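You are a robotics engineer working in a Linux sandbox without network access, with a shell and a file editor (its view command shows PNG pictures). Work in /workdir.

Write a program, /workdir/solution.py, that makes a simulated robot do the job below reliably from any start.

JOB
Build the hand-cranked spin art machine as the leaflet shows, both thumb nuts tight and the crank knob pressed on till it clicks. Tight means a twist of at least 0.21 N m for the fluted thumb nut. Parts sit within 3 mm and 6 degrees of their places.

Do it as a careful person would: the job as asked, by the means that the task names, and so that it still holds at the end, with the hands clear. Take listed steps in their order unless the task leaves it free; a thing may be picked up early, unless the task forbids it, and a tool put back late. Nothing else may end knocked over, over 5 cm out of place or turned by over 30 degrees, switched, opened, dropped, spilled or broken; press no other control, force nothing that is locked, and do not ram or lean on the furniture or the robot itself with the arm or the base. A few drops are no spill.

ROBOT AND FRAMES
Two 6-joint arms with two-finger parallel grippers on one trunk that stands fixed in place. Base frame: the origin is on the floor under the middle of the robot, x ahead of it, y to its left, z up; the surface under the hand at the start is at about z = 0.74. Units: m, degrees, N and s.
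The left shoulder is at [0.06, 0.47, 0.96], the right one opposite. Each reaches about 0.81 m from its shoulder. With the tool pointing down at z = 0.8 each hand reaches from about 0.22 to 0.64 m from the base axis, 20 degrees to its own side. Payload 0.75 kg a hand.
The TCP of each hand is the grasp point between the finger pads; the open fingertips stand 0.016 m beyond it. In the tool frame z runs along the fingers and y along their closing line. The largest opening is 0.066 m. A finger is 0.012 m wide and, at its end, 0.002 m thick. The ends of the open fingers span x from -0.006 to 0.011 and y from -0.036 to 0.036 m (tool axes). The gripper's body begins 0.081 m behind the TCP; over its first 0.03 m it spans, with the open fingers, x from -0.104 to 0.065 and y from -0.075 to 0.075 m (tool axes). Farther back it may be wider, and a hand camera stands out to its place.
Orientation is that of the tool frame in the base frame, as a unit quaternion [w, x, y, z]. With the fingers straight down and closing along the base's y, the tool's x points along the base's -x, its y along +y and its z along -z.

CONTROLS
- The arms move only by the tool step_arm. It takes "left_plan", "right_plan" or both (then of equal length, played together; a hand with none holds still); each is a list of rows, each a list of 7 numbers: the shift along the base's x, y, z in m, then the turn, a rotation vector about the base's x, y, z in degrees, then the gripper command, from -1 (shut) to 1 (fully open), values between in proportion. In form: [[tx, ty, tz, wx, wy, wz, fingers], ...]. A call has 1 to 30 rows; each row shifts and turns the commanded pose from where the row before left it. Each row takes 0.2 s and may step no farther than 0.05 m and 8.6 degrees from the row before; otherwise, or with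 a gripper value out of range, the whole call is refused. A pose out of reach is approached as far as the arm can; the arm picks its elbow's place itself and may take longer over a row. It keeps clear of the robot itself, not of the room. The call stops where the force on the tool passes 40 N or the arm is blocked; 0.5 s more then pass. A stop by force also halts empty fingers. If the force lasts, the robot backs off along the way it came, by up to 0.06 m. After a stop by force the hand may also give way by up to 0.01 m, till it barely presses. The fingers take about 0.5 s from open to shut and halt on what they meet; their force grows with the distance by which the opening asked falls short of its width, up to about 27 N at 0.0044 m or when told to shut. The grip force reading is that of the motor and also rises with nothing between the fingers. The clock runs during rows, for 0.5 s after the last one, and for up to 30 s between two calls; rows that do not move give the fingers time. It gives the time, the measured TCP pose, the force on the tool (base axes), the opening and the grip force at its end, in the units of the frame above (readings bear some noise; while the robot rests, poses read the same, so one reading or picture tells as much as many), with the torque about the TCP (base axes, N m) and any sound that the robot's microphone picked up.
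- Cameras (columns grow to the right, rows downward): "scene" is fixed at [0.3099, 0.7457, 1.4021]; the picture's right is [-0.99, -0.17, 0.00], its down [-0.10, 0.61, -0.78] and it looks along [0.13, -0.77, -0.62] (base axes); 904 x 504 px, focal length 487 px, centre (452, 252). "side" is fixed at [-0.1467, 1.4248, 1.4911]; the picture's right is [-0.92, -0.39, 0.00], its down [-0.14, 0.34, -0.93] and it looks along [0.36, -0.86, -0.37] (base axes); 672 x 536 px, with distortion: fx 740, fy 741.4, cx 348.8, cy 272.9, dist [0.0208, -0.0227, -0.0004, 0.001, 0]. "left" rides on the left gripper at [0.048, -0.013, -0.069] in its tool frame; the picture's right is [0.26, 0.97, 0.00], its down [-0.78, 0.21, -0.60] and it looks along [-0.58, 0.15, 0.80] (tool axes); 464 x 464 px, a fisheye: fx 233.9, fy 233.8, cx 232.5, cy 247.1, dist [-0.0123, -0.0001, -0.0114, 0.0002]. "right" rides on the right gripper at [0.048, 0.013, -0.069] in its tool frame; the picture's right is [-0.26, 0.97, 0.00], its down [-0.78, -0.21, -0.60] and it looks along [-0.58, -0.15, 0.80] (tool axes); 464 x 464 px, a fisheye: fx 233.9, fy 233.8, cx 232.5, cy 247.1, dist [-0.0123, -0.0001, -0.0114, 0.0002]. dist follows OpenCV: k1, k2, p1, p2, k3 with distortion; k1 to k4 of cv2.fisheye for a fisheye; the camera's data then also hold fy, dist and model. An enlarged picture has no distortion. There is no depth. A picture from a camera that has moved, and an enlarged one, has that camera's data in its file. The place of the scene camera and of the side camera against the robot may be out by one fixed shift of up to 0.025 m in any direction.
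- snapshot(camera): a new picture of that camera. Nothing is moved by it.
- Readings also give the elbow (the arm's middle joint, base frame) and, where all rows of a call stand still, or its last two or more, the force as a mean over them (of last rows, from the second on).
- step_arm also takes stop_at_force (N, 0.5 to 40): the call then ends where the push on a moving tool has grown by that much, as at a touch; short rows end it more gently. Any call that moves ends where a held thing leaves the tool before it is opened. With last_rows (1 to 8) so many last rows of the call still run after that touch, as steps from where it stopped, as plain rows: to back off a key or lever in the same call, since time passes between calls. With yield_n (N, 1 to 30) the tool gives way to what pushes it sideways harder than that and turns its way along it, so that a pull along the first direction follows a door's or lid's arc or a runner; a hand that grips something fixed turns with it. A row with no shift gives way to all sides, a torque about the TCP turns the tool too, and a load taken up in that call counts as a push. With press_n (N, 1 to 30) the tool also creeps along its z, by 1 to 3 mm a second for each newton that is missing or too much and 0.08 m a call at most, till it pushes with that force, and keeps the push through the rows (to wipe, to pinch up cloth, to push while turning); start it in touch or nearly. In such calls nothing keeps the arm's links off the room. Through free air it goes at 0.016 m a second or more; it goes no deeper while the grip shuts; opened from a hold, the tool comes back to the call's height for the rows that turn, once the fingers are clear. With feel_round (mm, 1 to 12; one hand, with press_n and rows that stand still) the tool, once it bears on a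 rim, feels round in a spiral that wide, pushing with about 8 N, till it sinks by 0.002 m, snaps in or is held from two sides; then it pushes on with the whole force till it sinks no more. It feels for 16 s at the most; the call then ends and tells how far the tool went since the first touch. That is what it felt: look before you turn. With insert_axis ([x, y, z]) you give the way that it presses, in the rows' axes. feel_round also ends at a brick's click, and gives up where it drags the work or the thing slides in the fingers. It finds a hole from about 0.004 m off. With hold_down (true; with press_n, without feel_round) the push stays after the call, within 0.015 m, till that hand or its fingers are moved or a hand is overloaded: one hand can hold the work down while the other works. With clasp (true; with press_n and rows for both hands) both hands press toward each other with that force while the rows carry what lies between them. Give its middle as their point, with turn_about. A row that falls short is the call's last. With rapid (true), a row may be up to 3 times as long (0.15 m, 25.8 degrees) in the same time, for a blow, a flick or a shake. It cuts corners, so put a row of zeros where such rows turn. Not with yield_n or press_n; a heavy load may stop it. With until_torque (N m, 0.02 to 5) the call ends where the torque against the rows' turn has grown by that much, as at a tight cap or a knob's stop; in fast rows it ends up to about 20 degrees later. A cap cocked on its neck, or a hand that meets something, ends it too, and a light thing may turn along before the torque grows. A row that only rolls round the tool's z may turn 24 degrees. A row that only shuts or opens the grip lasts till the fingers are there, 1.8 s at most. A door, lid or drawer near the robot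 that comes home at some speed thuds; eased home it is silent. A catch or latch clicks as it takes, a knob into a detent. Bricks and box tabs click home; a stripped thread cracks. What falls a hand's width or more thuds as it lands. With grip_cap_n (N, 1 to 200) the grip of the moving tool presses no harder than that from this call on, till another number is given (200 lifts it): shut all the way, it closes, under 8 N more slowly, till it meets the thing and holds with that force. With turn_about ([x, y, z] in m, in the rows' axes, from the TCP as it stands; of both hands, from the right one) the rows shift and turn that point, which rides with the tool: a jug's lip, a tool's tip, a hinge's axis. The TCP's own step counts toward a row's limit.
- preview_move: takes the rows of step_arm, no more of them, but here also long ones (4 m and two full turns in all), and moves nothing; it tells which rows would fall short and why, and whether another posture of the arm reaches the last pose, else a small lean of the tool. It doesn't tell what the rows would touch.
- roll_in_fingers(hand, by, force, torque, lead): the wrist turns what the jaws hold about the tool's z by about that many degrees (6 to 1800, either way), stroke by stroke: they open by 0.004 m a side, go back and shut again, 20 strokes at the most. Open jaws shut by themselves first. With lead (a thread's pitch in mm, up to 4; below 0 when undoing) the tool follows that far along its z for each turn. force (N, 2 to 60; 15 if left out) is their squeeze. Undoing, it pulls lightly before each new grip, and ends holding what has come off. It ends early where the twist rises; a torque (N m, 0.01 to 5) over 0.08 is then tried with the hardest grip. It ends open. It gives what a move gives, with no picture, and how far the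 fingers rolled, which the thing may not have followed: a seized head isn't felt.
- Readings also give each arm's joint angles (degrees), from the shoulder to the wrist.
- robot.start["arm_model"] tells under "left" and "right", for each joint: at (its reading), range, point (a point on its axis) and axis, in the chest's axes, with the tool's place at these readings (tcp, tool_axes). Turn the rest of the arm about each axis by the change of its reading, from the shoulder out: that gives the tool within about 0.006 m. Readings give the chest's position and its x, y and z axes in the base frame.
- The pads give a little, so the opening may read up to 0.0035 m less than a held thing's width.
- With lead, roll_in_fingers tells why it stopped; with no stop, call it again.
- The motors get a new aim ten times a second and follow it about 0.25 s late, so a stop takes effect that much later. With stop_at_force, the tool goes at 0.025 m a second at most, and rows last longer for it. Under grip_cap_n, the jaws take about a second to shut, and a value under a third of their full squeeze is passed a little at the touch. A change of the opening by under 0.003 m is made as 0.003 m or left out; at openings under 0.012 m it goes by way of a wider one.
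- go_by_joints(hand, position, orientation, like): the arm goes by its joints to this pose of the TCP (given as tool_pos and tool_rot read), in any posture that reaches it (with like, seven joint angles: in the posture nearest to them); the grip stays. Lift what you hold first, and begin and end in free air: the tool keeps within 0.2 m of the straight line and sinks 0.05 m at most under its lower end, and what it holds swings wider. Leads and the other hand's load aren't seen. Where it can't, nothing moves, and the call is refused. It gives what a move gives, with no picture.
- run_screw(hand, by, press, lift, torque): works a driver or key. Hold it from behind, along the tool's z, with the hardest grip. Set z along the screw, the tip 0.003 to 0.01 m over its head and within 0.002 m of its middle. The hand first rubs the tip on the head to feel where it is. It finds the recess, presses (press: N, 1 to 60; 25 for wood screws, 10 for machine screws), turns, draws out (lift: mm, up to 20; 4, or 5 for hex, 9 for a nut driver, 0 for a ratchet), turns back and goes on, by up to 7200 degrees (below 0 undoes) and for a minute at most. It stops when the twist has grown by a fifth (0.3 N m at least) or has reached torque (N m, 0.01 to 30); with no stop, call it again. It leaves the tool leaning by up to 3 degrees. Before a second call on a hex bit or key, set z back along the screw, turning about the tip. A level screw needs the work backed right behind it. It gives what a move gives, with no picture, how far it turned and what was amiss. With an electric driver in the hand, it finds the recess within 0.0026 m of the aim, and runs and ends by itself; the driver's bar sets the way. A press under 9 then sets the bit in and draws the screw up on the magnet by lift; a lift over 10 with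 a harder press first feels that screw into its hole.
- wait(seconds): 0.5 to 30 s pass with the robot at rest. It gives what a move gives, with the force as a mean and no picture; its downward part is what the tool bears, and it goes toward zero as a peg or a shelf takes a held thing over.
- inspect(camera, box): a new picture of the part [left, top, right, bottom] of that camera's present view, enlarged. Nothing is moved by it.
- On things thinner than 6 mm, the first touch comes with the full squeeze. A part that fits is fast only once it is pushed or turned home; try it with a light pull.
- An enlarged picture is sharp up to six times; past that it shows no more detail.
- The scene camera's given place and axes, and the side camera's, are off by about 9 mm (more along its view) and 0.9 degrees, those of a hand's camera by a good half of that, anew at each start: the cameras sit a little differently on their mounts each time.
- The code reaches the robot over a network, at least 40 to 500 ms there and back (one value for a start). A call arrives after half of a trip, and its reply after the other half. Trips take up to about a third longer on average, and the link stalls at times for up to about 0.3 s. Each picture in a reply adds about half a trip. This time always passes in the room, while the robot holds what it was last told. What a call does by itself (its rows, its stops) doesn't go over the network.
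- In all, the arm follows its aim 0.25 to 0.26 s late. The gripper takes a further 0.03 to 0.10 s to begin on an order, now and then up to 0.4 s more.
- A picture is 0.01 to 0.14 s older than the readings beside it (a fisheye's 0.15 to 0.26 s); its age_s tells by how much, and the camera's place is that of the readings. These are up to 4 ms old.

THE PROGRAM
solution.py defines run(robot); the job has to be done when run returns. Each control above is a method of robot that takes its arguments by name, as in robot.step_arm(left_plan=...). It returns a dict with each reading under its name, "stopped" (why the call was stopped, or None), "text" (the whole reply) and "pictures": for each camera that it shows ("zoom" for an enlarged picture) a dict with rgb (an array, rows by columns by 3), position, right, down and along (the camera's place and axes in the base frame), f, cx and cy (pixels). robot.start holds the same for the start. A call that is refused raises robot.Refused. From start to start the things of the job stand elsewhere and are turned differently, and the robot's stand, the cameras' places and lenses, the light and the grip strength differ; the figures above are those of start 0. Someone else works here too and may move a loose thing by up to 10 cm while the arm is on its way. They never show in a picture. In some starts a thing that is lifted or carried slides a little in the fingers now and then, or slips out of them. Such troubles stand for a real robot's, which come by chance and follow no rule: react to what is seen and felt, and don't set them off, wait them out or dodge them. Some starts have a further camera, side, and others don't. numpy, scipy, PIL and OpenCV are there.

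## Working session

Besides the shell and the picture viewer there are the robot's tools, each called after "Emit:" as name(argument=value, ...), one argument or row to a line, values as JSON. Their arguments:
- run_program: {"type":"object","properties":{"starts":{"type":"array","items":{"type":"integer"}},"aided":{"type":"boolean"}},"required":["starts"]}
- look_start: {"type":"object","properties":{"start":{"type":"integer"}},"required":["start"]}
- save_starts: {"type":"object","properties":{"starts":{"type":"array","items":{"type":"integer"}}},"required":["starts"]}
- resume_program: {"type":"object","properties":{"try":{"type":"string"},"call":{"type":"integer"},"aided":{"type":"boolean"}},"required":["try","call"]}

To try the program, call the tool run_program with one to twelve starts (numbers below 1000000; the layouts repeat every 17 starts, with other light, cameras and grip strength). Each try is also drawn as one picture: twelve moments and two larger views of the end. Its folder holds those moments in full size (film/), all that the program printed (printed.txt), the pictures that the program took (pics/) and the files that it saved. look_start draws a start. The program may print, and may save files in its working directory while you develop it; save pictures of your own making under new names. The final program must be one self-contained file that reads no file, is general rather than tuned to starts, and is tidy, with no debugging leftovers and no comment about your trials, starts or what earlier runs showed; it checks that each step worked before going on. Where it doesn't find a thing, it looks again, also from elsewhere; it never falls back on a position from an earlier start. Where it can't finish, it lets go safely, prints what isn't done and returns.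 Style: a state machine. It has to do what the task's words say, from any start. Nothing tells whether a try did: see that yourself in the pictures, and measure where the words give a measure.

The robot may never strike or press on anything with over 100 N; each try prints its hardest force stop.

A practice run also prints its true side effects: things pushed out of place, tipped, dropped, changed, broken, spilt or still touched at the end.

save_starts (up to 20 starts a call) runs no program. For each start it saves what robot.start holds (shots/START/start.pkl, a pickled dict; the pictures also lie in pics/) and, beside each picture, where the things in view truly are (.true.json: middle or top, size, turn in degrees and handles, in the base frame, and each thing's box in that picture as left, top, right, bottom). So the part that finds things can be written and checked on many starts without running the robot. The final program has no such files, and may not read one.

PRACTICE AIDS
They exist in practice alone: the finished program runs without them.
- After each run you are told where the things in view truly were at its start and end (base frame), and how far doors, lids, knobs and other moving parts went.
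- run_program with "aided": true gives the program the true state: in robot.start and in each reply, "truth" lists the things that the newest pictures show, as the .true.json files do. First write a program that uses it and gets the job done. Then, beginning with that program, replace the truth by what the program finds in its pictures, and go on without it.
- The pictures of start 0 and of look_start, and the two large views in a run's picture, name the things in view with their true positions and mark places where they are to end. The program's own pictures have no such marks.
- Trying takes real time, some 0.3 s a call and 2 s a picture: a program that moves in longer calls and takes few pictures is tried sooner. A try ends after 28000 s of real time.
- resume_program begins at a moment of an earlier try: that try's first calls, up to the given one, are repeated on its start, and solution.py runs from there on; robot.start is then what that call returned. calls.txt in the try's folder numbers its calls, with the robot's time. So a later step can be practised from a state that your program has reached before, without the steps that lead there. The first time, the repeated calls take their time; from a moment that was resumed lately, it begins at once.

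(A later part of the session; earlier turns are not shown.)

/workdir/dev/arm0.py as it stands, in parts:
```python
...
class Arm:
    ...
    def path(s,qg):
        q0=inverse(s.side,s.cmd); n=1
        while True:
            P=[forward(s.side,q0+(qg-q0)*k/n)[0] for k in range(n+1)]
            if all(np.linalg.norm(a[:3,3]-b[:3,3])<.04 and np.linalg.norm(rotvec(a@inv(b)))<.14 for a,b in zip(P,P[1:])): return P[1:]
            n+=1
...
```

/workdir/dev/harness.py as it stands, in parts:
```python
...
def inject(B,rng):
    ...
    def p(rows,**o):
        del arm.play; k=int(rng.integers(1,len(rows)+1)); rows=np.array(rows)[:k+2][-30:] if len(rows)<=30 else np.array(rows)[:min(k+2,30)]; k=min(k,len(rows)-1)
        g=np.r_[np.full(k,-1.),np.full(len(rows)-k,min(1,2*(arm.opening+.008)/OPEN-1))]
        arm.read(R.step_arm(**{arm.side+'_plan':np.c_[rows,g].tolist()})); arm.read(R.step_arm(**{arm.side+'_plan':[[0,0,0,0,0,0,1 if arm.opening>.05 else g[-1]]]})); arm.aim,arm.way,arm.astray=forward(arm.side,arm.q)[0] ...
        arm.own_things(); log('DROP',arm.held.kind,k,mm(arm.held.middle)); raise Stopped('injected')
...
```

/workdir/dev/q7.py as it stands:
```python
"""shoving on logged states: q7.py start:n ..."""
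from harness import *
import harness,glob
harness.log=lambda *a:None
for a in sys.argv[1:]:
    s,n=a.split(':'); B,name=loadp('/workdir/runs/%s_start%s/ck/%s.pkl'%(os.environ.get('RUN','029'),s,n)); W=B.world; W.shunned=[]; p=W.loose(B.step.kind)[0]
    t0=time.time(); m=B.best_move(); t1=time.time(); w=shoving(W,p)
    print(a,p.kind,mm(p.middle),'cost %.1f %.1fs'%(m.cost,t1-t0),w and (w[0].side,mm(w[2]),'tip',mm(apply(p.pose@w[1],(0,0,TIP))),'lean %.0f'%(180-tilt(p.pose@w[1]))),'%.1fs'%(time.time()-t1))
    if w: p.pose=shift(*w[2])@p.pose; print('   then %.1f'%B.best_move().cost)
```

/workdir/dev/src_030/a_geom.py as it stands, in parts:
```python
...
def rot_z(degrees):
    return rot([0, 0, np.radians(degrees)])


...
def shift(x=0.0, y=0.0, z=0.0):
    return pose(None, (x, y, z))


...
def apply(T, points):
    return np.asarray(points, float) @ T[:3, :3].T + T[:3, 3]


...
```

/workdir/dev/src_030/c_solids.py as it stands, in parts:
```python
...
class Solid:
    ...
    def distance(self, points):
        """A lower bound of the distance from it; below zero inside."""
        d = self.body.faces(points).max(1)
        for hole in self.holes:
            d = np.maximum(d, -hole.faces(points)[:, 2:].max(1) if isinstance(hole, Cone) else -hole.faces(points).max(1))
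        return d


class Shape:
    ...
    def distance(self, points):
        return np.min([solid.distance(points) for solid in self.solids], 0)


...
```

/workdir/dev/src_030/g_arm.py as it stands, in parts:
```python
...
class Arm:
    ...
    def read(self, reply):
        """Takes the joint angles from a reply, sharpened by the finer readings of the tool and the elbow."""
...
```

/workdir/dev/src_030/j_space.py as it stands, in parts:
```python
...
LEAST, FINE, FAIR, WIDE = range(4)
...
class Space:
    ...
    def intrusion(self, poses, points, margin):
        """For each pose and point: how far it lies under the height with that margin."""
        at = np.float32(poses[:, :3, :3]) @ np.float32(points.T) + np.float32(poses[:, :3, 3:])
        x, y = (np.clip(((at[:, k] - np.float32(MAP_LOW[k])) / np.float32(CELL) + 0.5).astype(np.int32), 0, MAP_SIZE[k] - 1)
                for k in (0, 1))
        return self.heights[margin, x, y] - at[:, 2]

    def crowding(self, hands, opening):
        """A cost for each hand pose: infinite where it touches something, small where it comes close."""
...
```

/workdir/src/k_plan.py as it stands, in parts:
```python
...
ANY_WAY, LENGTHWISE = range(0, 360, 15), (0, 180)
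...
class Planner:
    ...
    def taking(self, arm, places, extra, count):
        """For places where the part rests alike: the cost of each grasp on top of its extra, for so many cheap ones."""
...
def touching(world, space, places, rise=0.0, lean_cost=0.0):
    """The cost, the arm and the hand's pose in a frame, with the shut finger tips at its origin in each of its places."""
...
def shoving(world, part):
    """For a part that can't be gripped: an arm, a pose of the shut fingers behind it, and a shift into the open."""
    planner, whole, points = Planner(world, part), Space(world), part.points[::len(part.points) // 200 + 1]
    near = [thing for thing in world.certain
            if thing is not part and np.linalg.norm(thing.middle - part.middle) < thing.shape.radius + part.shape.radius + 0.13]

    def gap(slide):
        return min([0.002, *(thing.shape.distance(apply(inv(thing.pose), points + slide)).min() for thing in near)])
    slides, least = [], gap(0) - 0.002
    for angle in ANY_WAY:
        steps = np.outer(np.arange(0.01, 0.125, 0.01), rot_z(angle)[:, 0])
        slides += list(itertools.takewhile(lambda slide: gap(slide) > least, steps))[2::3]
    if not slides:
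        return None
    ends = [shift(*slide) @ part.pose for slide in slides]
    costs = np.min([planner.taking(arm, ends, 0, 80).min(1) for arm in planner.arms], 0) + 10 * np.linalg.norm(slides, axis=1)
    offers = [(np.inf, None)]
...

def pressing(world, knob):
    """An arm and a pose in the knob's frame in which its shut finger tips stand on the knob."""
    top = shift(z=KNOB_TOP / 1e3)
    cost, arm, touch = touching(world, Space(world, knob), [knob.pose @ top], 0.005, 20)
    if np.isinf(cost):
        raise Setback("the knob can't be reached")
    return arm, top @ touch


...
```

```bash
cd /workdir/dev; python3 - <<'E'
f='../src/k_plan.py'; s=open(f).read()
a=s[s.index("    slides, least = [], gap(0) - 0.002"):s.index("def pressing(")]
b='''    least, offers = gap(0) - 0.002, [(np.inf, None)]
    for way in (rot_z(angle)[:, 0] for angle in ANY_WAY):
        lengths = np.array(list(itertools.takewhile(lambda length: gap(length * way) > least, np.arange(0.01, 0.125, 0.01))))[2::3]
        if not len(lengths):
            continue
        ends = [shift(*length * way) @ part.pose for length in lengths]
        costs = np.min([planner.taking(arm, ends, 0, 80).min(1) for arm in planner.arms], 0) + 10 * lengths
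        slide = lengths[np.argmin(costs)] * way
        tips = part.middle + np.outer(np.arange(-part.shape.radius - 0.02, part.shape.radius, 0.004), way)
        tips[:, 2] += whole.intrusion(np.eye(4)[None], tips, FAIR)[0] - 0.002
        walls = np.min([part.shape.distance(apply(inv(part.pose), tips + ahead * way + 0.003 * UP))
                        for ahead in np.arange(0.01, 0.017, 0.002)], 0) < 0
        for tip in tips[walls][:2 * np.isfinite(costs).any()]:
            cost, arm, touch = touching(world, planner.space, [shift(*tip + share * slide) for share in (0, 0.5, 1.1)], 0.004, 10)
            hand = shift(*tip) @ touch
            offers.append((cost + costs.min() + whole.crowding(hand[None], 0.0)[0] / 3, (arm, inv(part.pose) @ hand, slide + 0.008 * way)))
    return min(offers, key=lambda offer: offer[0])[1]


'''
open(f,'w').write(s.replace(a,b))
E
python3 q7.py 47:1017 48:1072; RUN=030 python3 q7.py 67:$(ls ../runs/030_start67/ck | sed 's/.pkl//' | sort -n | awk '$1>1010' | head -1); python3 lg.py 030_start67 1005 1112 'plan|PUSH|found|SETB|TOPP|hold|obs.*cradle'
```

```text
47:1017 cradle [344.6  44.2 752. ] cost inf 0.4s ('left', array([-64. , 110.9,   0. ]), 'tip', array([326. ,  77.4, 760.6]), 'lean 8') 2.2s
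   then 1.9
48:1072 canvas [ 538.7 -202.4  754.6] cost inf 0.1s ('right', array([19. , 32.9,  0. ]), 'tip', array([ 505.9, -260.2,  759.9]), 'lean 12') 1.1s
   then 1.9
1008 hold True 96 moved(tool) [0.8 -0.1 0.1 0.3 -0.3 0 ] open 56.8
1009 SETBACK stopped in row 7 (left hand): the held thing left the tool; the commanded pose is now the measured one
1015 obs l d [0. 0 0.1 0 0 0 ] cradle:98
1015 found [('cradle', 98, (376, 51, 752), 180)] missing [] truth []
1019 obs r d [0.7 1.3 -0.5 -0.2 -0.4 -0.3] knob:85 ~crank arm:0 cradle:99
1020 obs r d [-0.1 0.1 -0.1 0 -0.1 0 ] cradle:99
1026 obs r d [0. 0.2 0 0 -0.1 0 ] cradle:97
1034 obs r d [-0.3 -0.1 -0.2 0 0 0 ] ~knob:25 ~crank arm:0 cradle:94
1035 obs r d [0 0 0.1 0 0. 0 ] cradle:90
1035 PUSH cradle ('right', array([-84.9, 49. , 0 ]), 'lean 12', False)
1035 plan 17.3 left cradle [311.6 106. ] lean 45 spot [357.2 411.9] tilt 77 cpu 1.7
1039 obs l d [-0.7 -0.3 0.5 0 0.1 -0.1] ~crank arm:100 cradle:91
1040 obs l d [0. 0 0 0 0. -0.] cradle:92
1040 plan 16.9 left cradle [311.9 106.4] lean 45 spot [355.3 376.4] tilt 77 cpu 1.7
1045 obs l d [0.1 0 0 0 0. 0 ] cradle:93
1053 hold True 97 moved(tool) [0.5 0.3 -0.4 0.1 0.1 -0.4] open 56.8
1057 hold True 85 moved(tool) [0.4 0.1 7. 0.4 1.1 0.1] open 56.8
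1060 TOPPLE 14 cradle
1066 obs l d [0.1 0 0.4 0 0 0. ] cradle:95
1066 found [('cradle', 95, (371, 360, 752), 0)] missing ['knob'] truth []
1066 plan 1.0 left cradle [371.4 359.5] lean 0 seat cpu 0.1
1069 obs l d [0.8 -0.5 0.5 0.1 0 -0.2] crank arm:89 ring:89 cradle:95
1070 obs l d [0 0 0 0 0 0.] cradle:95
1070 plan 0.5 left cradle [370.6 360.9] lean 0 seat cpu 0.1
1075 obs l d [0. -0.2 -0.1 0 0. 0 ] cradle:94
1082 hold True 93 moved(tool) [-0.1 0 -0.6 -0.2 -0.4 -0.3] open 56.8
1086 hold True 90 moved(tool) [0.1 0 -0.3 0.1 0 0 ] open 56.8
1112 plan 2.5 right canvas [476.5 -485.5] lean 0 spot [314.6 -8.4] tilt 0 cpu 1.0Traceback (most recent call last):
  File "/workdir/dev/q7.py", line 6, in <module>
    s,n=a.split(':'); B,name=loadp('/workdir/runs/%s_start%s/ck/%s.pkl'%(os.environ.get('RUN','029'),s,n)); W=B.world; W.shunned=[]; p=W.loose(B.step.kind)[0]
                                                                                                                                       ~~~~~~~~~~~~~~~~~~~~^^^
IndexError: list index out of range
```

```bash
cd /workdir/dev; sed -i 's/del arm.play; k=int(rng.integers(1,len(rows)+1));/del arm.play; k=int(rng.integers(2,max(min(len(rows),9),2)+1));/' harness.py; python3 - <<'E'
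import json
d={}
for s in (68,69,70,71): d[s]=[0,18,0.4]
for s in (72,73,74,75): d[s]=[6,18,0.6]
for s in (76,77,79): d[s]=[11,18,0.9]
d[61]=[12,18,0.9]
json.dump({"setbacks":7,"searches":3,"drops":d},open('ctl.json','w'))
E
cat ctl.json; rm -rf src_031; cp -r ../src src_031; python3 -c "
import sys; sys.path[:0]=['/workdir/dev']
import harness"
```

```text
{"setbacks": 7, "searches": 3, "drops": {"68": [0, 18, 0.4], "69": [0, 18, 0.4], "70": [0, 18, 0.4], "71": [0, 18, 0.4], "72": [6, 18, 0.6], "73": [6, 18, 0.6], "74": [6, 18, 0.6], "75": [6, 18, 0.6], "76": [11, 18, 0.9], "77": [11, 18, 0.9], "79": [11, 18, 0.9], "61": [12, 18, 0.9]}}
```

Emit:
run_program(
  starts=[61,68,69,70,71,72,73,74,75,76,77,79],
  aided=true,
)

```text
start 61: the program ran to its end; ended at 2082 s after 1398 calls; force stops 0; side effects: none; picture: runs/031_start61/film.png
truly, at the start (base frame, m): spin art base middle [0.395, -0.054, 0.777], turned -91.0 degrees; brass bush middle [0.213, -0.054, 0.744], turned 11.0 degrees; brass bush middle [0.208, 0.021, 0.744], turned 12.0 degrees; brass bush middle [0.358, 0.188, 0.744], turned -90.0 degrees; crank gear middle [0.682, -0.32, 0.767], turned -161.0 degrees; double gear middle [0.466, -0.428, 0.755], turned -88.0 degrees; spindle gear middle [0.615, -0.451, 0.775], turned -153.0 degrees; spacer pillar middle [0.27, -0.061, 0.76], turned -21.0 degrees; spacer pillar middle [0.236, 0.058, 0.76], turned 169.0 degrees; bridge bar middle [0.524, -0.052, 0.75], turned -88.0 degrees; spin paint bottle middle [0.371, -0.44, 0.784], turned 40.0 degrees; spin paint bottle middle [0.227, -0.33, 0.784], turned 31.0 degrees; splash bowl middle [0.318, 0.372, 0.766], turned 10.0 degrees; canvas cradle middle [0.347, -0.294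, 0.752], turned 10.0 degrees; mini canvas middle [0.309, -0.519, 0.748], turned -15.0 degrees; guard ring middle [0.549, 0.36, 0.748], turned 111.0 degrees
truly, at the end (base frame, m): spin art base middle [0.393, -0.054, 0.777], turned -91.0 degrees; brass bush middle [0.392, -0.139, 0.761], turned -126.0 degrees; brass bush middle [0.394, 0.002, 0.761], turned 146.0 degrees; brass bush middle [0.393, -0.066, 0.761], turned -120.0 degrees; crank gear middle [0.392, -0.139, 0.792], turned -89.0 degrees; double gear middle [0.393, -0.066, 0.78], turned -46.0 degrees; spindle gear middle [0.394, 0.002, 0.8], turned -92.0 degrees; spacer pillar middle [0.395, 0.104, 0.777], turned 83.0 degrees; spacer pillar middle [0.391, -0.212, 0.777], turned 22.0 degrees; bridge bar middle [0.393, -0.053, 0.808], turned -91.0 degrees; spin paint bottle middle [0.345, 0.105, 0.801], turned 168.0 degrees; spin paint bottle middle [0.445, 0.103, 0.801], turned 130.0 degrees; splash bowl middle [0.394, 0.003, 0.832], turned 11.0 degrees; canvas cradle middle [0.394, 0.002, 0.835], turned 87.0 degrees; mini canvas middle [0.394, 0.001, 0.848], turned 88.0 degrees; guard ring middle [0.393, 0.003, 0.858], turned 66.0 degrees

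start 68: the program ran to its end; ended at 2209 s after 1517 calls; force stops 0; side effects: none; picture: runs/031_start68/film.png
truly, at the start (base frame, m): spin art base middle [0.499, -0.095, 0.777], turned -95.0 degrees; brass bush middle [0.304, -0.029, 0.744], turned -99.0 degrees; brass bush middle [0.347, 0.095, 0.744], turned -156.0 degrees; brass bush middle [0.321, -0.102, 0.744], turned -44.0 degrees; crank gear middle [0.696, -0.365, 0.767], turned -102.0 degrees; double gear middle [0.432, -0.588, 0.755], turned 72.0 degrees; spindle gear middle [0.662, -0.522, 0.775], turned 147.0 degrees; spacer pillar middle [0.287, 0.232, 0.76], turned 5.0 degrees; spacer pillar middle [0.362, -0.018, 0.76], turned -44.0 degrees; bridge bar middle [0.652, -0.085, 0.75], turned -88.0 degrees; spin paint bottle middle [0.371, -0.211, 0.784], turned -78.0 degrees; spin paint bottle middle [0.568, -0.453, 0.784], turned -5.0 degrees; splash bowl middle [0.404, 0.225, 0.766], turned -90.0 degrees; canvas cradle middle [0.451, -0.35, 0.752], turned -1.0 degrees; mini canvas middle [0.468, -0.45, 0.748], turned -168.0 degrees; guard ring middle [0.635, 0.327, 0.748], turned -168.0 degrees
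truly, at the end (base frame, m): spin art base middle [0.498, -0.094, 0.777], turned -95.0 degrees; brass bush middle [0.497, -0.106, 0.761], turned -88.0 degrees; brass bush middle [0.502, -0.038, 0.761], turned -174.0 degrees; brass bush middle [0.491, -0.179, 0.761], turned -63.0 degrees; crank gear middle [0.491, -0.179, 0.792], turned -96.0 degrees; double gear middle [0.497, -0.106, 0.78], turned 143.0 degrees; spindle gear middle [0.502, -0.038, 0.8], turned 175.0 degrees; spacer pillar middle [0.485, -0.252, 0.777], turned 150.0 degrees; spacer pillar middle [0.511, 0.064, 0.777], turned 37.0 degrees; bridge bar middle [0.498, -0.094, 0.808], turned -94.0 degrees; spin paint bottle middle [0.46, 0.068, 0.801], turned 122.0 degrees; spin paint bottle middle [0.561, 0.059, 0.801], turned 111.0 degrees; splash bowl middle [0.503, -0.038, 0.832], turned 52.0 degrees; canvas cradle middle [0.502, -0.039, 0.835], turned -96.0 degrees; mini canvas middle [0.502, -0.039, 0.848], turned 84.0 degrees; guard ring middle [0.504, -0.038, 0.858], turned -156.0 degrees

start 69: the program ran to its end; ended at 992 s after 612 calls; force stops 0; side effects: none; picture: runs/031_start69/film.png
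truly, at the start (base frame, m): spin art base middle [0.418, 0.028, 0.777], turned -92.0 degrees; brass bush middle [0.243, 0.215, 0.744], turned 22.0 degrees; brass bush middle [0.284, 0.185, 0.744], turned -76.0 degrees; brass bush middle [0.258, -0.032, 0.744], turned -64.0 degrees; crank gear middle [0.546, -0.265, 0.767], turned -89.0 degrees; double gear middle [0.368, -0.459, 0.755], turned 32.0 degrees; spindle gear middle [0.591, -0.405, 0.775], turned -146.0 degrees; spacer pillar middle [0.259, -0.15, 0.76], turned 1.0 degrees; spacer pillar middle [0.267, 0.095, 0.76], turned 73.0 degrees; bridge bar middle [0.584, 0.013, 0.75], turned -86.0 degrees; spin paint bottle middle [0.275, -0.241, 0.784], turned 12.0 degrees; spin paint bottle middle [0.451, -0.327, 0.784], turned 86.0 degrees; splash bowl middle [0.34, 0.352, 0.766], turned -168.0 degrees; canvas cradle middle [0.368, -0.261, 0.752], turned -6.0 degrees; mini canvas middle [0.293, -0.344, 0.748], turned -2.0 degrees; guard ring middle [0.624, 0.423, 0.748], turned -110.0 degrees
truly, at the end (base frame, m): spin art base middle [0.418, 0.028, 0.777], turned -92.0 degrees; brass bush middle [0.42, 0.084, 0.761], turned 136.0 degrees; brass bush middle [0.417, 0.016, 0.761], turned -63.0 degrees; brass bush middle [0.415, -0.056, 0.761], turned -171.0 degrees; crank gear middle [0.415, -0.057, 0.792], turned -91.0 degrees; double gear middle [0.417, 0.016, 0.781], turned 139.0 degrees; spindle gear middle [0.42, 0.084, 0.8], turned -85.0 degrees; spacer pillar middle [0.412, -0.13, 0.777], turned 76.0 degrees; spacer pillar middle [0.422, 0.186, 0.777], turned 78.0 degrees; bridge bar middle [0.455, 0.022, 0.791], turned -90.0 degrees; spin paint bottle middle [0.275, -0.241, 0.784], turned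 12.0 degrees; spin paint bottle middle [0.451, -0.327, 0.784], turned 86.0 degrees; splash bowl middle [0.34, 0.352, 0.766], turned -168.0 degrees; canvas cradle middle [0.368, -0.261, 0.752], turned -6.0 degrees; mini canvas middle [0.293, -0.344, 0.748], turned -2.0 degrees; guard ring middle [0.624, 0.423, 0.748], turned -110.0 degrees

start 70: the program ran to its end; ended at 845 s after 645 calls; force stops 0; side effects: none; picture: runs/031_start70/film.png
truly, at the start (base frame, m): spin art base middle [0.384, -0.05, 0.777], turned -90.0 degrees; brass bush middle [0.212, -0.064, 0.744], turned 123.0 degrees; brass bush middle [0.235, 0.079, 0.744], turned -126.0 degrees; brass bush middle [0.209, 0.181, 0.744], turned 171.0 degrees; crank gear middle [0.513, -0.326, 0.767], turned -80.0 degrees; double gear middle [0.505, -0.478, 0.755], turned -71.0 degrees; spindle gear middle [0.379, -0.569, 0.775], turned 80.0 degrees; spacer pillar middle [0.278, -0.053, 0.76], turned -151.0 degrees; spacer pillar middle [0.277, 0.193, 0.76], turned 180.0 degrees; bridge bar middle [0.542, -0.035, 0.75], turned -91.0 degrees; spin paint bottle middle [0.272, -0.123, 0.784], turned -137.0 degrees; spin paint bottle middle [0.252, -0.479, 0.784], turned -38.0 degrees; splash bowl middle [0.302, 0.328, 0.766], turned -174.0 degrees; canvas cradle middle [0.388, -0.326, 0.752], turned -93.0 degrees; mini canvas middle [0.248, -0.395, 0.748], turned 170.0 degrees; guard ring middle [0.572, 0.391, 0.748], turned 150.0 degrees
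truly, at the end (base frame, m): spin art base middle [0.384, -0.05, 0.777], turned -90.0 degrees; brass bush middle [0.384, -0.062, 0.761], turned 48.0 degrees; brass bush middle [0.384, -0.135, 0.761], turned 106.0 degrees; brass bush middle [0.385, 0.006, 0.761], turned -52.0 degrees; crank gear middle [0.384, -0.135, 0.792], turned -90.0 degrees; double gear middle [0.384, -0.062, 0.78], turned -14.0 degrees; spindle gear middle [0.384, 0.006, 0.8], turned -179.0 degrees; spacer pillar middle [0.384, -0.208, 0.777], turned -166.0 degrees; spacer pillar middle [0.384, 0.108, 0.777], turned 180.0 degrees; bridge bar middle [0.487, -0.566, 0.75], turned -97.0 degrees; spin paint bottle middle [0.272, -0.123, 0.784], turned -137.0 degrees; spin paint bottle middle [0.252, -0.479, 0.784], turned -38.0 degrees; splash bowl middle [0.302, 0.328, 0.766], turned -174.0 degrees; canvas cradle middle [0.388, -0.326, 0.752], turned -93.0 degrees; mini canvas middle [0.248, -0.395, 0.748], turned 170.0 degrees; guard ring middle [0.572, 0.391, 0.748], turned 150.0 degrees

start 71: the program ran to its end; ended at 1720 s after 1124 calls; force stops 0; side effects: none; picture: runs/031_start71/film.png
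truly, at the start (base frame, m): spin art base middle [0.478, -0.022, 0.777], turned -92.0 degrees; brass bush middle [0.345, -0.036, 0.744], turned -119.0 degrees; brass bush middle [0.304, 0.088, 0.744], turned 154.0 degrees; brass bush middle [0.329, -0.243, 0.744], turned -37.0 degrees; crank gear middle [0.597, -0.309, 0.767], turned -88.0 degrees; double gear middle [0.671, -0.481, 0.755], turned -177.0 degrees; spindle gear middle [0.518, -0.548, 0.775], turned -31.0 degrees; spacer pillar middle [0.368, 0.112, 0.76], turned 36.0 degrees; spacer pillar middle [0.323, 0.205, 0.76], turned 38.0 degrees; bridge bar middle [0.606, -0.055, 0.75], turned -92.0 degrees; spin paint bottle middle [0.476, -0.395, 0.784], turned -179.0 degrees; spin paint bottle middle [0.351, -0.346, 0.784], turned -122.0 degrees; splash bowl middle [0.417, 0.355, 0.766], turned 175.0 degrees; canvas cradle middle [0.452, -0.308, 0.752], turned 2.0 degrees; mini canvas middle [0.357, -0.465, 0.748], turned 104.0 degrees; guard ring middle [0.683, 0.378, 0.748], turned -78.0 degrees
truly, at the end (base frame, m): spin art base middle [0.478, -0.022, 0.777], turned -92.0 degrees; brass bush middle [0.475, -0.107, 0.761], turned -31.0 degrees; brass bush middle [0.477, -0.034, 0.761], turned 121.0 degrees; brass bush middle [0.48, 0.034, 0.761], turned 110.0 degrees; crank gear middle [0.475, -0.107, 0.792], turned -91.0 degrees; double gear middle [0.477, -0.034, 0.78], turned -69.0 degrees; spindle gear middle [0.48, 0.034, 0.8], turned -109.0 degrees; spacer pillar middle [0.472, -0.18, 0.777], turned 18.0 degrees; spacer pillar middle [0.483, 0.151, 0.766], turned 101.0 degrees; bridge bar middle [0.606, -0.055, 0.75], turned -92.0 degrees; spin paint bottle middle [0.476, -0.395,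 0.784], turned -179.0 degrees; spin paint bottle middle [0.351, -0.346, 0.784], turned -122.0 degrees; splash bowl middle [0.417, 0.355, 0.766], turned 175.0 degrees; canvas cradle middle [0.452, -0.308, 0.752], turned 2.0 degrees; mini canvas middle [0.357, -0.465, 0.748], turned 104.0 degrees; guard ring middle [0.683, 0.378, 0.748], turned -78.0 degrees

start 72: the program ran to its end; ended at 692 s after 532 calls; force stops 0; side effects: none; picture: runs/031_start72/film.png
truly, at the start (base frame, m): spin art base middle [0.449, -0.062, 0.777], turned -91.0 degrees; brass bush middle [0.273, -0.066, 0.744], turned -172.0 degrees; brass bush middle [0.325, -0.079, 0.744], turned -162.0 degrees; brass bush middle [0.327, 0.024, 0.744], turned 27.0 degrees; crank gear middle [0.525, -0.323, 0.767], turned -90.0 degrees; double gear middle [0.449, -0.445, 0.755], turned -90.0 degrees; spindle gear middle [0.557, -0.432, 0.775], turned -128.0 degrees; spacer pillar middle [0.278, 0.046, 0.76], turned -40.0 degrees; spacer pillar middle [0.343, 0.124, 0.76], turned 36.0 degrees; bridge bar middle [0.572, -0.056, 0.75], turned -89.0 degrees; spin paint bottle middle [0.301, -0.276, 0.784], turned -133.0 degrees; spin paint bottle middle [0.545, -0.563, 0.784], turned -173.0 degrees; splash bowl middle [0.337, 0.297, 0.766], turned -77.0 degrees; canvas cradle middle [0.671, -0.355, 0.752], turned -106.0 degrees; mini canvas middle [0.316, -0.474, 0.748], turned 34.0 degrees; guard ring middle [0.568, 0.307, 0.748], turned -179.0 degrees
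truly, at the end (base frame, m): spin art base middle [0.449, -0.062, 0.777], turned -91.0 degrees; brass bush middle [0.449, -0.074, 0.761], turned 127.0 degrees; brass bush middle [0.448, -0.147, 0.761], turned -133.0 degrees; brass bush middle [0.451, -0.005, 0.761], turned -96.0 degrees; crank gear middle [0.447, -0.147, 0.792], turned -90.0 degrees; double gear middle [0.449, -0.074, 0.78], turned -45.0 degrees; spindle gear middle [0.451, -0.006, 0.8], turned -92.0 degrees; spacer pillar middle [0.446, -0.22, 0.777], turned -56.0 degrees; spacer pillar middle [0.279, 0.139, 0.749], turned 0.0 degrees; bridge bar middle [0.572, -0.056, 0.75], turned -89.0 degrees; spin paint bottle middle [0.301, -0.276, 0.784], turned -133.0 degrees; spin paint bottle middle [0.545, -0.563, 0.784], turned -173.0 degrees; splash bowl middle [0.337, 0.297, 0.766], turned -77.0 degrees; canvas cradle middle [0.671, -0.355, 0.752], turned -106.0 degrees; mini canvas middle [0.316, -0.474, 0.748], turned 34.0 degrees; guard ring middle [0.568, 0.307, 0.748], turned -179.0 degrees

start 73: the program ran to its end; ended at 2673 s after 1682 calls; force stops 0; side effects: none; picture: runs/031_start73/film.png
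truly, at the start (base frame, m): spin art base middle [0.474, -0.011, 0.777], turned -88.0 degrees; brass bush middle [0.355, 0.011, 0.744], turned 89.0 degrees; brass bush middle [0.392, 0.235, 0.744], turned -23.0 degrees; brass bush middle [0.348, -0.183, 0.744], turned -168.0 degrees; crank gear middle [0.618, -0.28, 0.767], turned -74.0 degrees; double gear middle [0.48, -0.498, 0.755], turned 85.0 degrees; spindle gear middle [0.376, -0.505, 0.775], turned -138.0 degrees; spacer pillar middle [0.288, -0.286, 0.76], turned 117.0 degrees; spacer pillar middle [0.309, 0.02, 0.76], turned -116.0 degrees; bridge bar middle [0.606, -0.009, 0.75], turned -90.0 degrees; spin paint bottle middle [0.601, -0.425, 0.784], turned 25.0 degrees; spin paint bottle middle [0.34, -0.276, 0.784], turned 103.0 degrees; splash bowl middle [0.407, 0.383, 0.766], turned -73.0 degrees; canvas cradle middle [0.468, -0.267, 0.752], turned 3.0 degrees; mini canvas middle [0.37, -0.362, 0.748], turned 11.0 degrees; guard ring middle [0.715, 0.391, 0.748], turned 94.0 degrees
truly, at the end (base frame, m): spin art base middle [0.473, -0.012, 0.777], turned -88.0 degrees; brass bush middle [0.474, -0.024, 0.761], turned -45.0 degrees; brass bush middle [0.476, -0.097, 0.761], turned -62.0 degrees; crank gear middle [0.476, -0.097, 0.792], turned 1.0 degrees; double gear middle [0.473, -0.024, 0.78], turned 69.0 degrees; spindle gear middle [0.471, 0.044, 0.8], turned -179.0 degrees; spacer pillar middle [0.468, 0.146, 0.777], turned -153.0 degrees; spacer pillar middle [0.478, -0.169, 0.777], turned -92.0 degrees; bridge bar middle [0.473, -0.013, 0.808], turned -88.0 degrees; spin paint bottle middle [0.419, 0.144, 0.801], turned 131.0 degrees; spin paint bottle middle [0.518, 0.147,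 0.801], turned 27.0 degrees; splash bowl middle [0.472, 0.044, 0.832], turned -117.0 degrees; canvas cradle middle [0.471, 0.044, 0.835], turned 91.0 degrees; mini canvas middle [0.47, 0.045, 0.848], turned 91.0 degrees; guard ring middle [0.472, 0.044, 0.858], turned 4.0 degrees; crank arm middle [0.477, -0.114, 0.821], turned -88.0 degrees

start 74: the program ran to its end; ended at 2835 s after 1591 calls; force stops 0; side effects: none; picture: runs/031_start74/film.png
truly, at the start (base frame, m): spin art base middle [0.484, 0.0, 0.777], turned -90.0 degrees; brass bush middle [0.336, 0.157, 0.744], turned 28.0 degrees; brass bush middle [0.362, 0.026, 0.744], turned -99.0 degrees; brass bush middle [0.31, -0.153, 0.744], turned 85.0 degrees; crank gear middle [0.643, -0.293, 0.767], turned -115.0 degrees; double gear middle [0.448, -0.507, 0.755], turned 133.0 degrees; spindle gear middle [0.708, -0.419, 0.775], turned 168.0 degrees; spacer pillar middle [0.377, 0.094, 0.76], turned 125.0 degrees; spacer pillar middle [0.318, -0.285, 0.76], turned 86.0 degrees; bridge bar middle [0.595, 0.033, 0.75], turned -90.0 degrees; spin paint bottle middle [0.31, -0.477, 0.784], turned 81.0 degrees; spin paint bottle middle [0.599, -0.468, 0.784], turned -69.0 degrees; splash bowl middle [0.37, 0.378, 0.766], turned -180.0 degrees; canvas cradle middle [0.495, -0.278, 0.752], turned -110.0 degrees; mini canvas middle [0.353, -0.35, 0.748], turned -17.0 degrees; guard ring middle [0.585, 0.391, 0.748], turned 72.0 degrees
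truly, at the end (base frame, m): spin art base middle [0.483, 0.0, 0.777], turned -90.0 degrees; brass bush middle [0.484, 0.056, 0.761], turned 72.0 degrees; brass bush middle [0.483, -0.012, 0.761], turned -68.0 degrees; brass bush middle [0.484, -0.085, 0.761], turned 99.0 degrees; crank gear middle [0.483, -0.085, 0.792], turned 4.0 degrees; double gear middle [0.483, -0.012, 0.78], turned -180.0 degrees; spindle gear middle [0.483, 0.056, 0.8], turned -90.0 degrees; spacer pillar middle [0.483, 0.158, 0.777], turned 137.0 degrees; spacer pillar middle [0.482, -0.158, 0.777], turned 102.0 degrees; bridge bar middle [0.483, 0.0, 0.808], turned -90.0 degrees; spin paint bottle middle [0.434, 0.158, 0.801], turned -175.0 degrees; spin paint bottle middle [0.534, 0.159, 0.801], turned 51.0 degrees; splash bowl middle [0.484, 0.055, 0.832], turned 150.0 degrees; canvas cradle middle [0.483, 0.056, 0.835], turned 90.0 degrees; mini canvas middle [0.483, 0.056, 0.848], turned 90.0 degrees; guard ring middle [0.484, 0.054, 0.858], turned 58.0 degrees

start 75: the program ran to its end; ended at 2251 s after 1364 calls; force stops 0; side effects: none; picture: runs/031_start75/film.png
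truly, at the start (base frame, m): spin art base middle [0.363, 0.088, 0.777], turned -87.0 degrees; brass bush middle [0.208, 0.132, 0.744], turned -62.0 degrees; brass bush middle [0.306, 0.341, 0.744], turned -176.0 degrees; brass bush middle [0.246, -0.053, 0.744], turned -134.0 degrees; crank gear middle [0.478, -0.171, 0.767], turned -91.0 degrees; double gear middle [0.399, -0.295, 0.755], turned -90.0 degrees; spindle gear middle [0.409, -0.437, 0.775], turned -108.0 degrees; spacer pillar middle [0.242, 0.181, 0.76], turned 33.0 degrees; spacer pillar middle [0.268, -0.142, 0.76], turned 22.0 degrees; bridge bar middle [0.516, 0.099, 0.75], turned 94.0 degrees; spin paint bottle middle [0.27, -0.189, 0.784], turned -31.0 degrees; spin paint bottle middle [0.541, -0.326, 0.784], turned 114.0 degrees; splash bowl middle [0.294, 0.504, 0.766], turned 4.0 degrees; canvas cradle middle [0.627, -0.243, 0.752], turned 95.0 degrees; mini canvas middle [0.249, -0.341, 0.748], turned 6.0 degrees; guard ring middle [0.515, 0.459, 0.748], turned -95.0 degrees
truly, at the end (base frame, m): spin art base middle [0.361, 0.088, 0.777], turned -87.0 degrees; brass bush middle [0.365, 0.003, 0.761], turned 156.0 degrees; brass bush middle [0.362, 0.076, 0.761], turned -55.0 degrees; crank gear middle [0.366, 0.003, 0.792], turned -86.0 degrees; double gear middle [0.362, 0.075, 0.78], turned -11.0 degrees; spindle gear middle [0.358, 0.144, 0.8], turned 106.0 degrees; spacer pillar middle [0.369, -0.07, 0.777], turned 21.0 degrees; spacer pillar middle [0.353, 0.246, 0.777], turned -79.0 degrees; bridge bar middle [0.361, 0.087, 0.808], turned -87.0 degrees; spin paint bottle middle [0.303, 0.243, 0.801], turned 0.0 degrees; spin paint bottle middle [0.403, 0.248, 0.801],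 turned -125.0 degrees; splash bowl middle [0.358, 0.143, 0.832], turned -55.0 degrees; canvas cradle middle [0.358, 0.143, 0.835], turned -74.0 degrees; mini canvas middle [0.358, 0.144, 0.848], turned -75.0 degrees; guard ring middle [0.359, 0.143, 0.858], turned -162.0 degrees; crank arm middle [0.204, -0.024, 0.757], turned 21.0 degrees

start 76: the program ran to its end; ended at 1881 s after 1510 calls; force stops 0; side effects: none; picture: runs/031_start76/film.png
truly, at the start (base frame, m): spin art base middle [0.395, -0.106, 0.777], turned -90.0 degrees; brass bush middle [0.263, -0.075, 0.744], turned -55.0 degrees; brass bush middle [0.246, -0.123, 0.744], turned -31.0 degrees; brass bush middle [0.241, -0.202, 0.744], turned -176.0 degrees; crank gear middle [0.525, -0.4, 0.767], turned -90.0 degrees; double gear middle [0.52, -0.571, 0.755], turned -145.0 degrees; spindle gear middle [0.425, -0.454, 0.775], turned -176.0 degrees; spacer pillar middle [0.285, 0.075, 0.76], turned 1.0 degrees; spacer pillar middle [0.288, -0.012, 0.76], turned 82.0 degrees; bridge bar middle [0.52, -0.086, 0.75], turned -90.0 degrees; spin paint bottle middle [0.274, -0.274, 0.784], turned 93.0 degrees; spin paint bottle middle [0.233, -0.327, 0.784], turned 159.0 degrees; splash bowl middle [0.311, 0.278, 0.766], turned -90.0 degrees; canvas cradle middle [0.376, -0.338, 0.752], turned -4.0 degrees; mini canvas middle [0.321, -0.445, 0.748], turned 13.0 degrees; guard ring middle [0.591, 0.326, 0.748], turned -158.0 degrees
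truly, at the end (base frame, m): spin art base middle [0.394, -0.105, 0.777], turned -91.0 degrees; brass bush middle [0.394, -0.117, 0.761], turned 139.0 degrees; brass bush middle [0.393, -0.19, 0.761], turned -136.0 degrees; brass bush middle [0.395, -0.049, 0.761], turned 64.0 degrees; crank gear middle [0.393, -0.19, 0.792], turned -91.0 degrees; double gear middle [0.394, -0.118, 0.78], turned -86.0 degrees; spindle gear middle [0.395, -0.049, 0.8], turned -106.0 degrees; spacer pillar middle [0.396, 0.053, 0.777], turned 16.0 degrees; spacer pillar middle [0.392, -0.264, 0.777], turned 54.0 degrees; bridge bar middle [0.394, -0.105, 0.808], turned -91.0 degrees; spin paint bottle middle [0.346, 0.053, 0.801], turned 71.0 degrees; spin paint bottle middle [0.446, 0.052, 0.801], turned -123.0 degrees; splash bowl middle [0.395, -0.048, 0.832], turned -58.0 degrees; canvas cradle middle [0.395, -0.049, 0.835], turned 73.0 degrees; mini canvas middle [0.396, -0.049, 0.848], turned 73.0 degrees; guard ring middle [0.394, -0.047, 0.858], turned -120.0 degrees

start 77: the program ran to its end; ended at 1777 s after 1115 calls; force stops 0; side effects: none; picture: runs/031_start77/film.png
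truly, at the start (base frame, m): spin art base middle [0.391, -0.069, 0.777], turned -89.0 degrees; brass bush middle [0.273, -0.068, 0.744], turned -90.0 degrees; brass bush middle [0.254, 0.241, 0.744], turned 98.0 degrees; brass bush middle [0.197, 0.184, 0.744], turned -174.0 degrees; crank gear middle [0.541, -0.382, 0.767], turned 7.0 degrees; double gear middle [0.399, -0.445, 0.755], turned -90.0 degrees; spindle gear middle [0.523, -0.526, 0.775], turned -69.0 degrees; spacer pillar middle [0.263, 0.053, 0.76], turned -85.0 degrees; spacer pillar middle [0.263, -0.168, 0.76], turned 13.0 degrees; bridge bar middle [0.542, -0.055, 0.75], turned -84.0 degrees; spin paint bottle middle [0.381, -0.575, 0.784], turned 121.0 degrees; spin paint bottle middle [0.434, -0.335, 0.784], turned -171.0 degrees; splash bowl middle [0.3, 0.371, 0.766], turned 164.0 degrees; canvas cradle middle [0.336, -0.297, 0.752], turned 3.0 degrees; mini canvas middle [0.239, -0.451, 0.748], turned 115.0 degrees; guard ring middle [0.677, 0.311, 0.748], turned 3.0 degrees
truly, at the end (base frame, m): spin art base middle [0.39, -0.068, 0.777], turned -89.0 degrees; brass bush middle [0.392, -0.153, 0.761], turned -89.0 degrees; brass bush middle [0.39, -0.081, 0.761], turned -125.0 degrees; brass bush middle [0.389, -0.012, 0.761], turned -9.0 degrees; crank gear middle [0.391, -0.153, 0.792], turned 2.0 degrees; double gear middle [0.39, -0.08, 0.78], turned -39.0 degrees; spindle gear middle [0.389, -0.012, 0.8], turned -5.0 degrees; spacer pillar middle [0.387, 0.09, 0.777], turned -99.0 degrees; spacer pillar middle [0.393, -0.226, 0.777], turned 14.0 degrees; bridge bar middle [0.39, -0.067, 0.808], turned -89.0 degrees; spin paint bottle middle [0.338, 0.089, 0.801], turned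 180.0 degrees; spin paint bottle middle [0.437, 0.091, 0.801], turned -159.0 degrees; splash bowl middle [0.39, -0.012, 0.832], turned 120.0 degrees; canvas cradle middle [0.391, -0.369, 0.752], turned -155.0 degrees; mini canvas middle [0.239, -0.451, 0.748], turned 115.0 degrees; guard ring middle [0.677, 0.311, 0.748], turned 3.0 degrees

start 79: the program ran to its end; ended at 2084 s after 1495 calls; force stops 0; side effects: sa pink on the floor; picture: runs/031_start79/film.png
truly, at the start (base frame, m): spin art base middle [0.384, 0.05, 0.777], turned -90.0 degrees; brass bush middle [0.283, 0.197, 0.744], turned 15.0 degrees; brass bush middle [0.212, 0.079, 0.744], turned -7.0 degrees; brass bush middle [0.272, 0.075, 0.744], turned -125.0 degrees; crank gear middle [0.546, -0.234, 0.767], turned -84.0 degrees; double gear middle [0.397, -0.319, 0.755], turned -89.0 degrees; spindle gear middle [0.482, -0.413, 0.775], turned 108.0 degrees; spacer pillar middle [0.225, 0.022, 0.76], turned 27.0 degrees; spacer pillar middle [0.347, -0.228, 0.76], turned -146.0 degrees; bridge bar middle [0.543, 0.051, 0.75], turned -89.0 degrees; spin paint bottle middle [0.234, -0.479, 0.784], turned -9.0 degrees; spin paint bottle middle [0.563, -0.414, 0.784], turned 140.0 degrees; splash bowl middle [0.327, 0.381, 0.766], turned -87.0 degrees; canvas cradle middle [0.356, -0.505, 0.752], turned 21.0 degrees; mini canvas middle [0.275, -0.339, 0.748], turned 44.0 degrees; guard ring middle [0.558, 0.433, 0.748], turned 66.0 degrees
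truly, at the end (base frame, m): spin art base middle [0.381, 0.051, 0.777], turned -90.0 degrees; brass bush middle [0.381, 0.04, 0.761], turned 136.0 degrees; brass bush middle [0.381, 0.108, 0.761], turned 129.0 degrees; brass bush middle [0.382, -0.033, 0.761], turned -108.0 degrees; crank gear middle [0.381, -0.033, 0.792], turned -92.0 degrees; double gear middle [0.381, 0.039, 0.78], turned -31.0 degrees; spindle gear middle [0.381, 0.108, 0.8], turned 79.0 degrees; spacer pillar middle [0.381, 0.209, 0.777], turned 179.0 degrees; spacer pillar middle [0.382, -0.106, 0.777], turned -145.0 degrees; bridge bar middle [0.381, 0.051, 0.808], turned -90.0 degrees; spin paint bottle middle [0.43, 0.21, 0.801], turned -97.0 degrees; splash bowl middle [0.381, 0.107, 0.832], turned -147.0 degrees; canvas cradle middle [0.381, 0.108, 0.835], turned -101.0 degrees; mini canvas middle [0.381, 0.109, 0.848], turned -101.0 degrees; guard ring middle [0.38, 0.107, 0.858], turned -49.0 degrees; crank arm middle [0.381, -0.05, 0.821], turned -92.0 degrees
```

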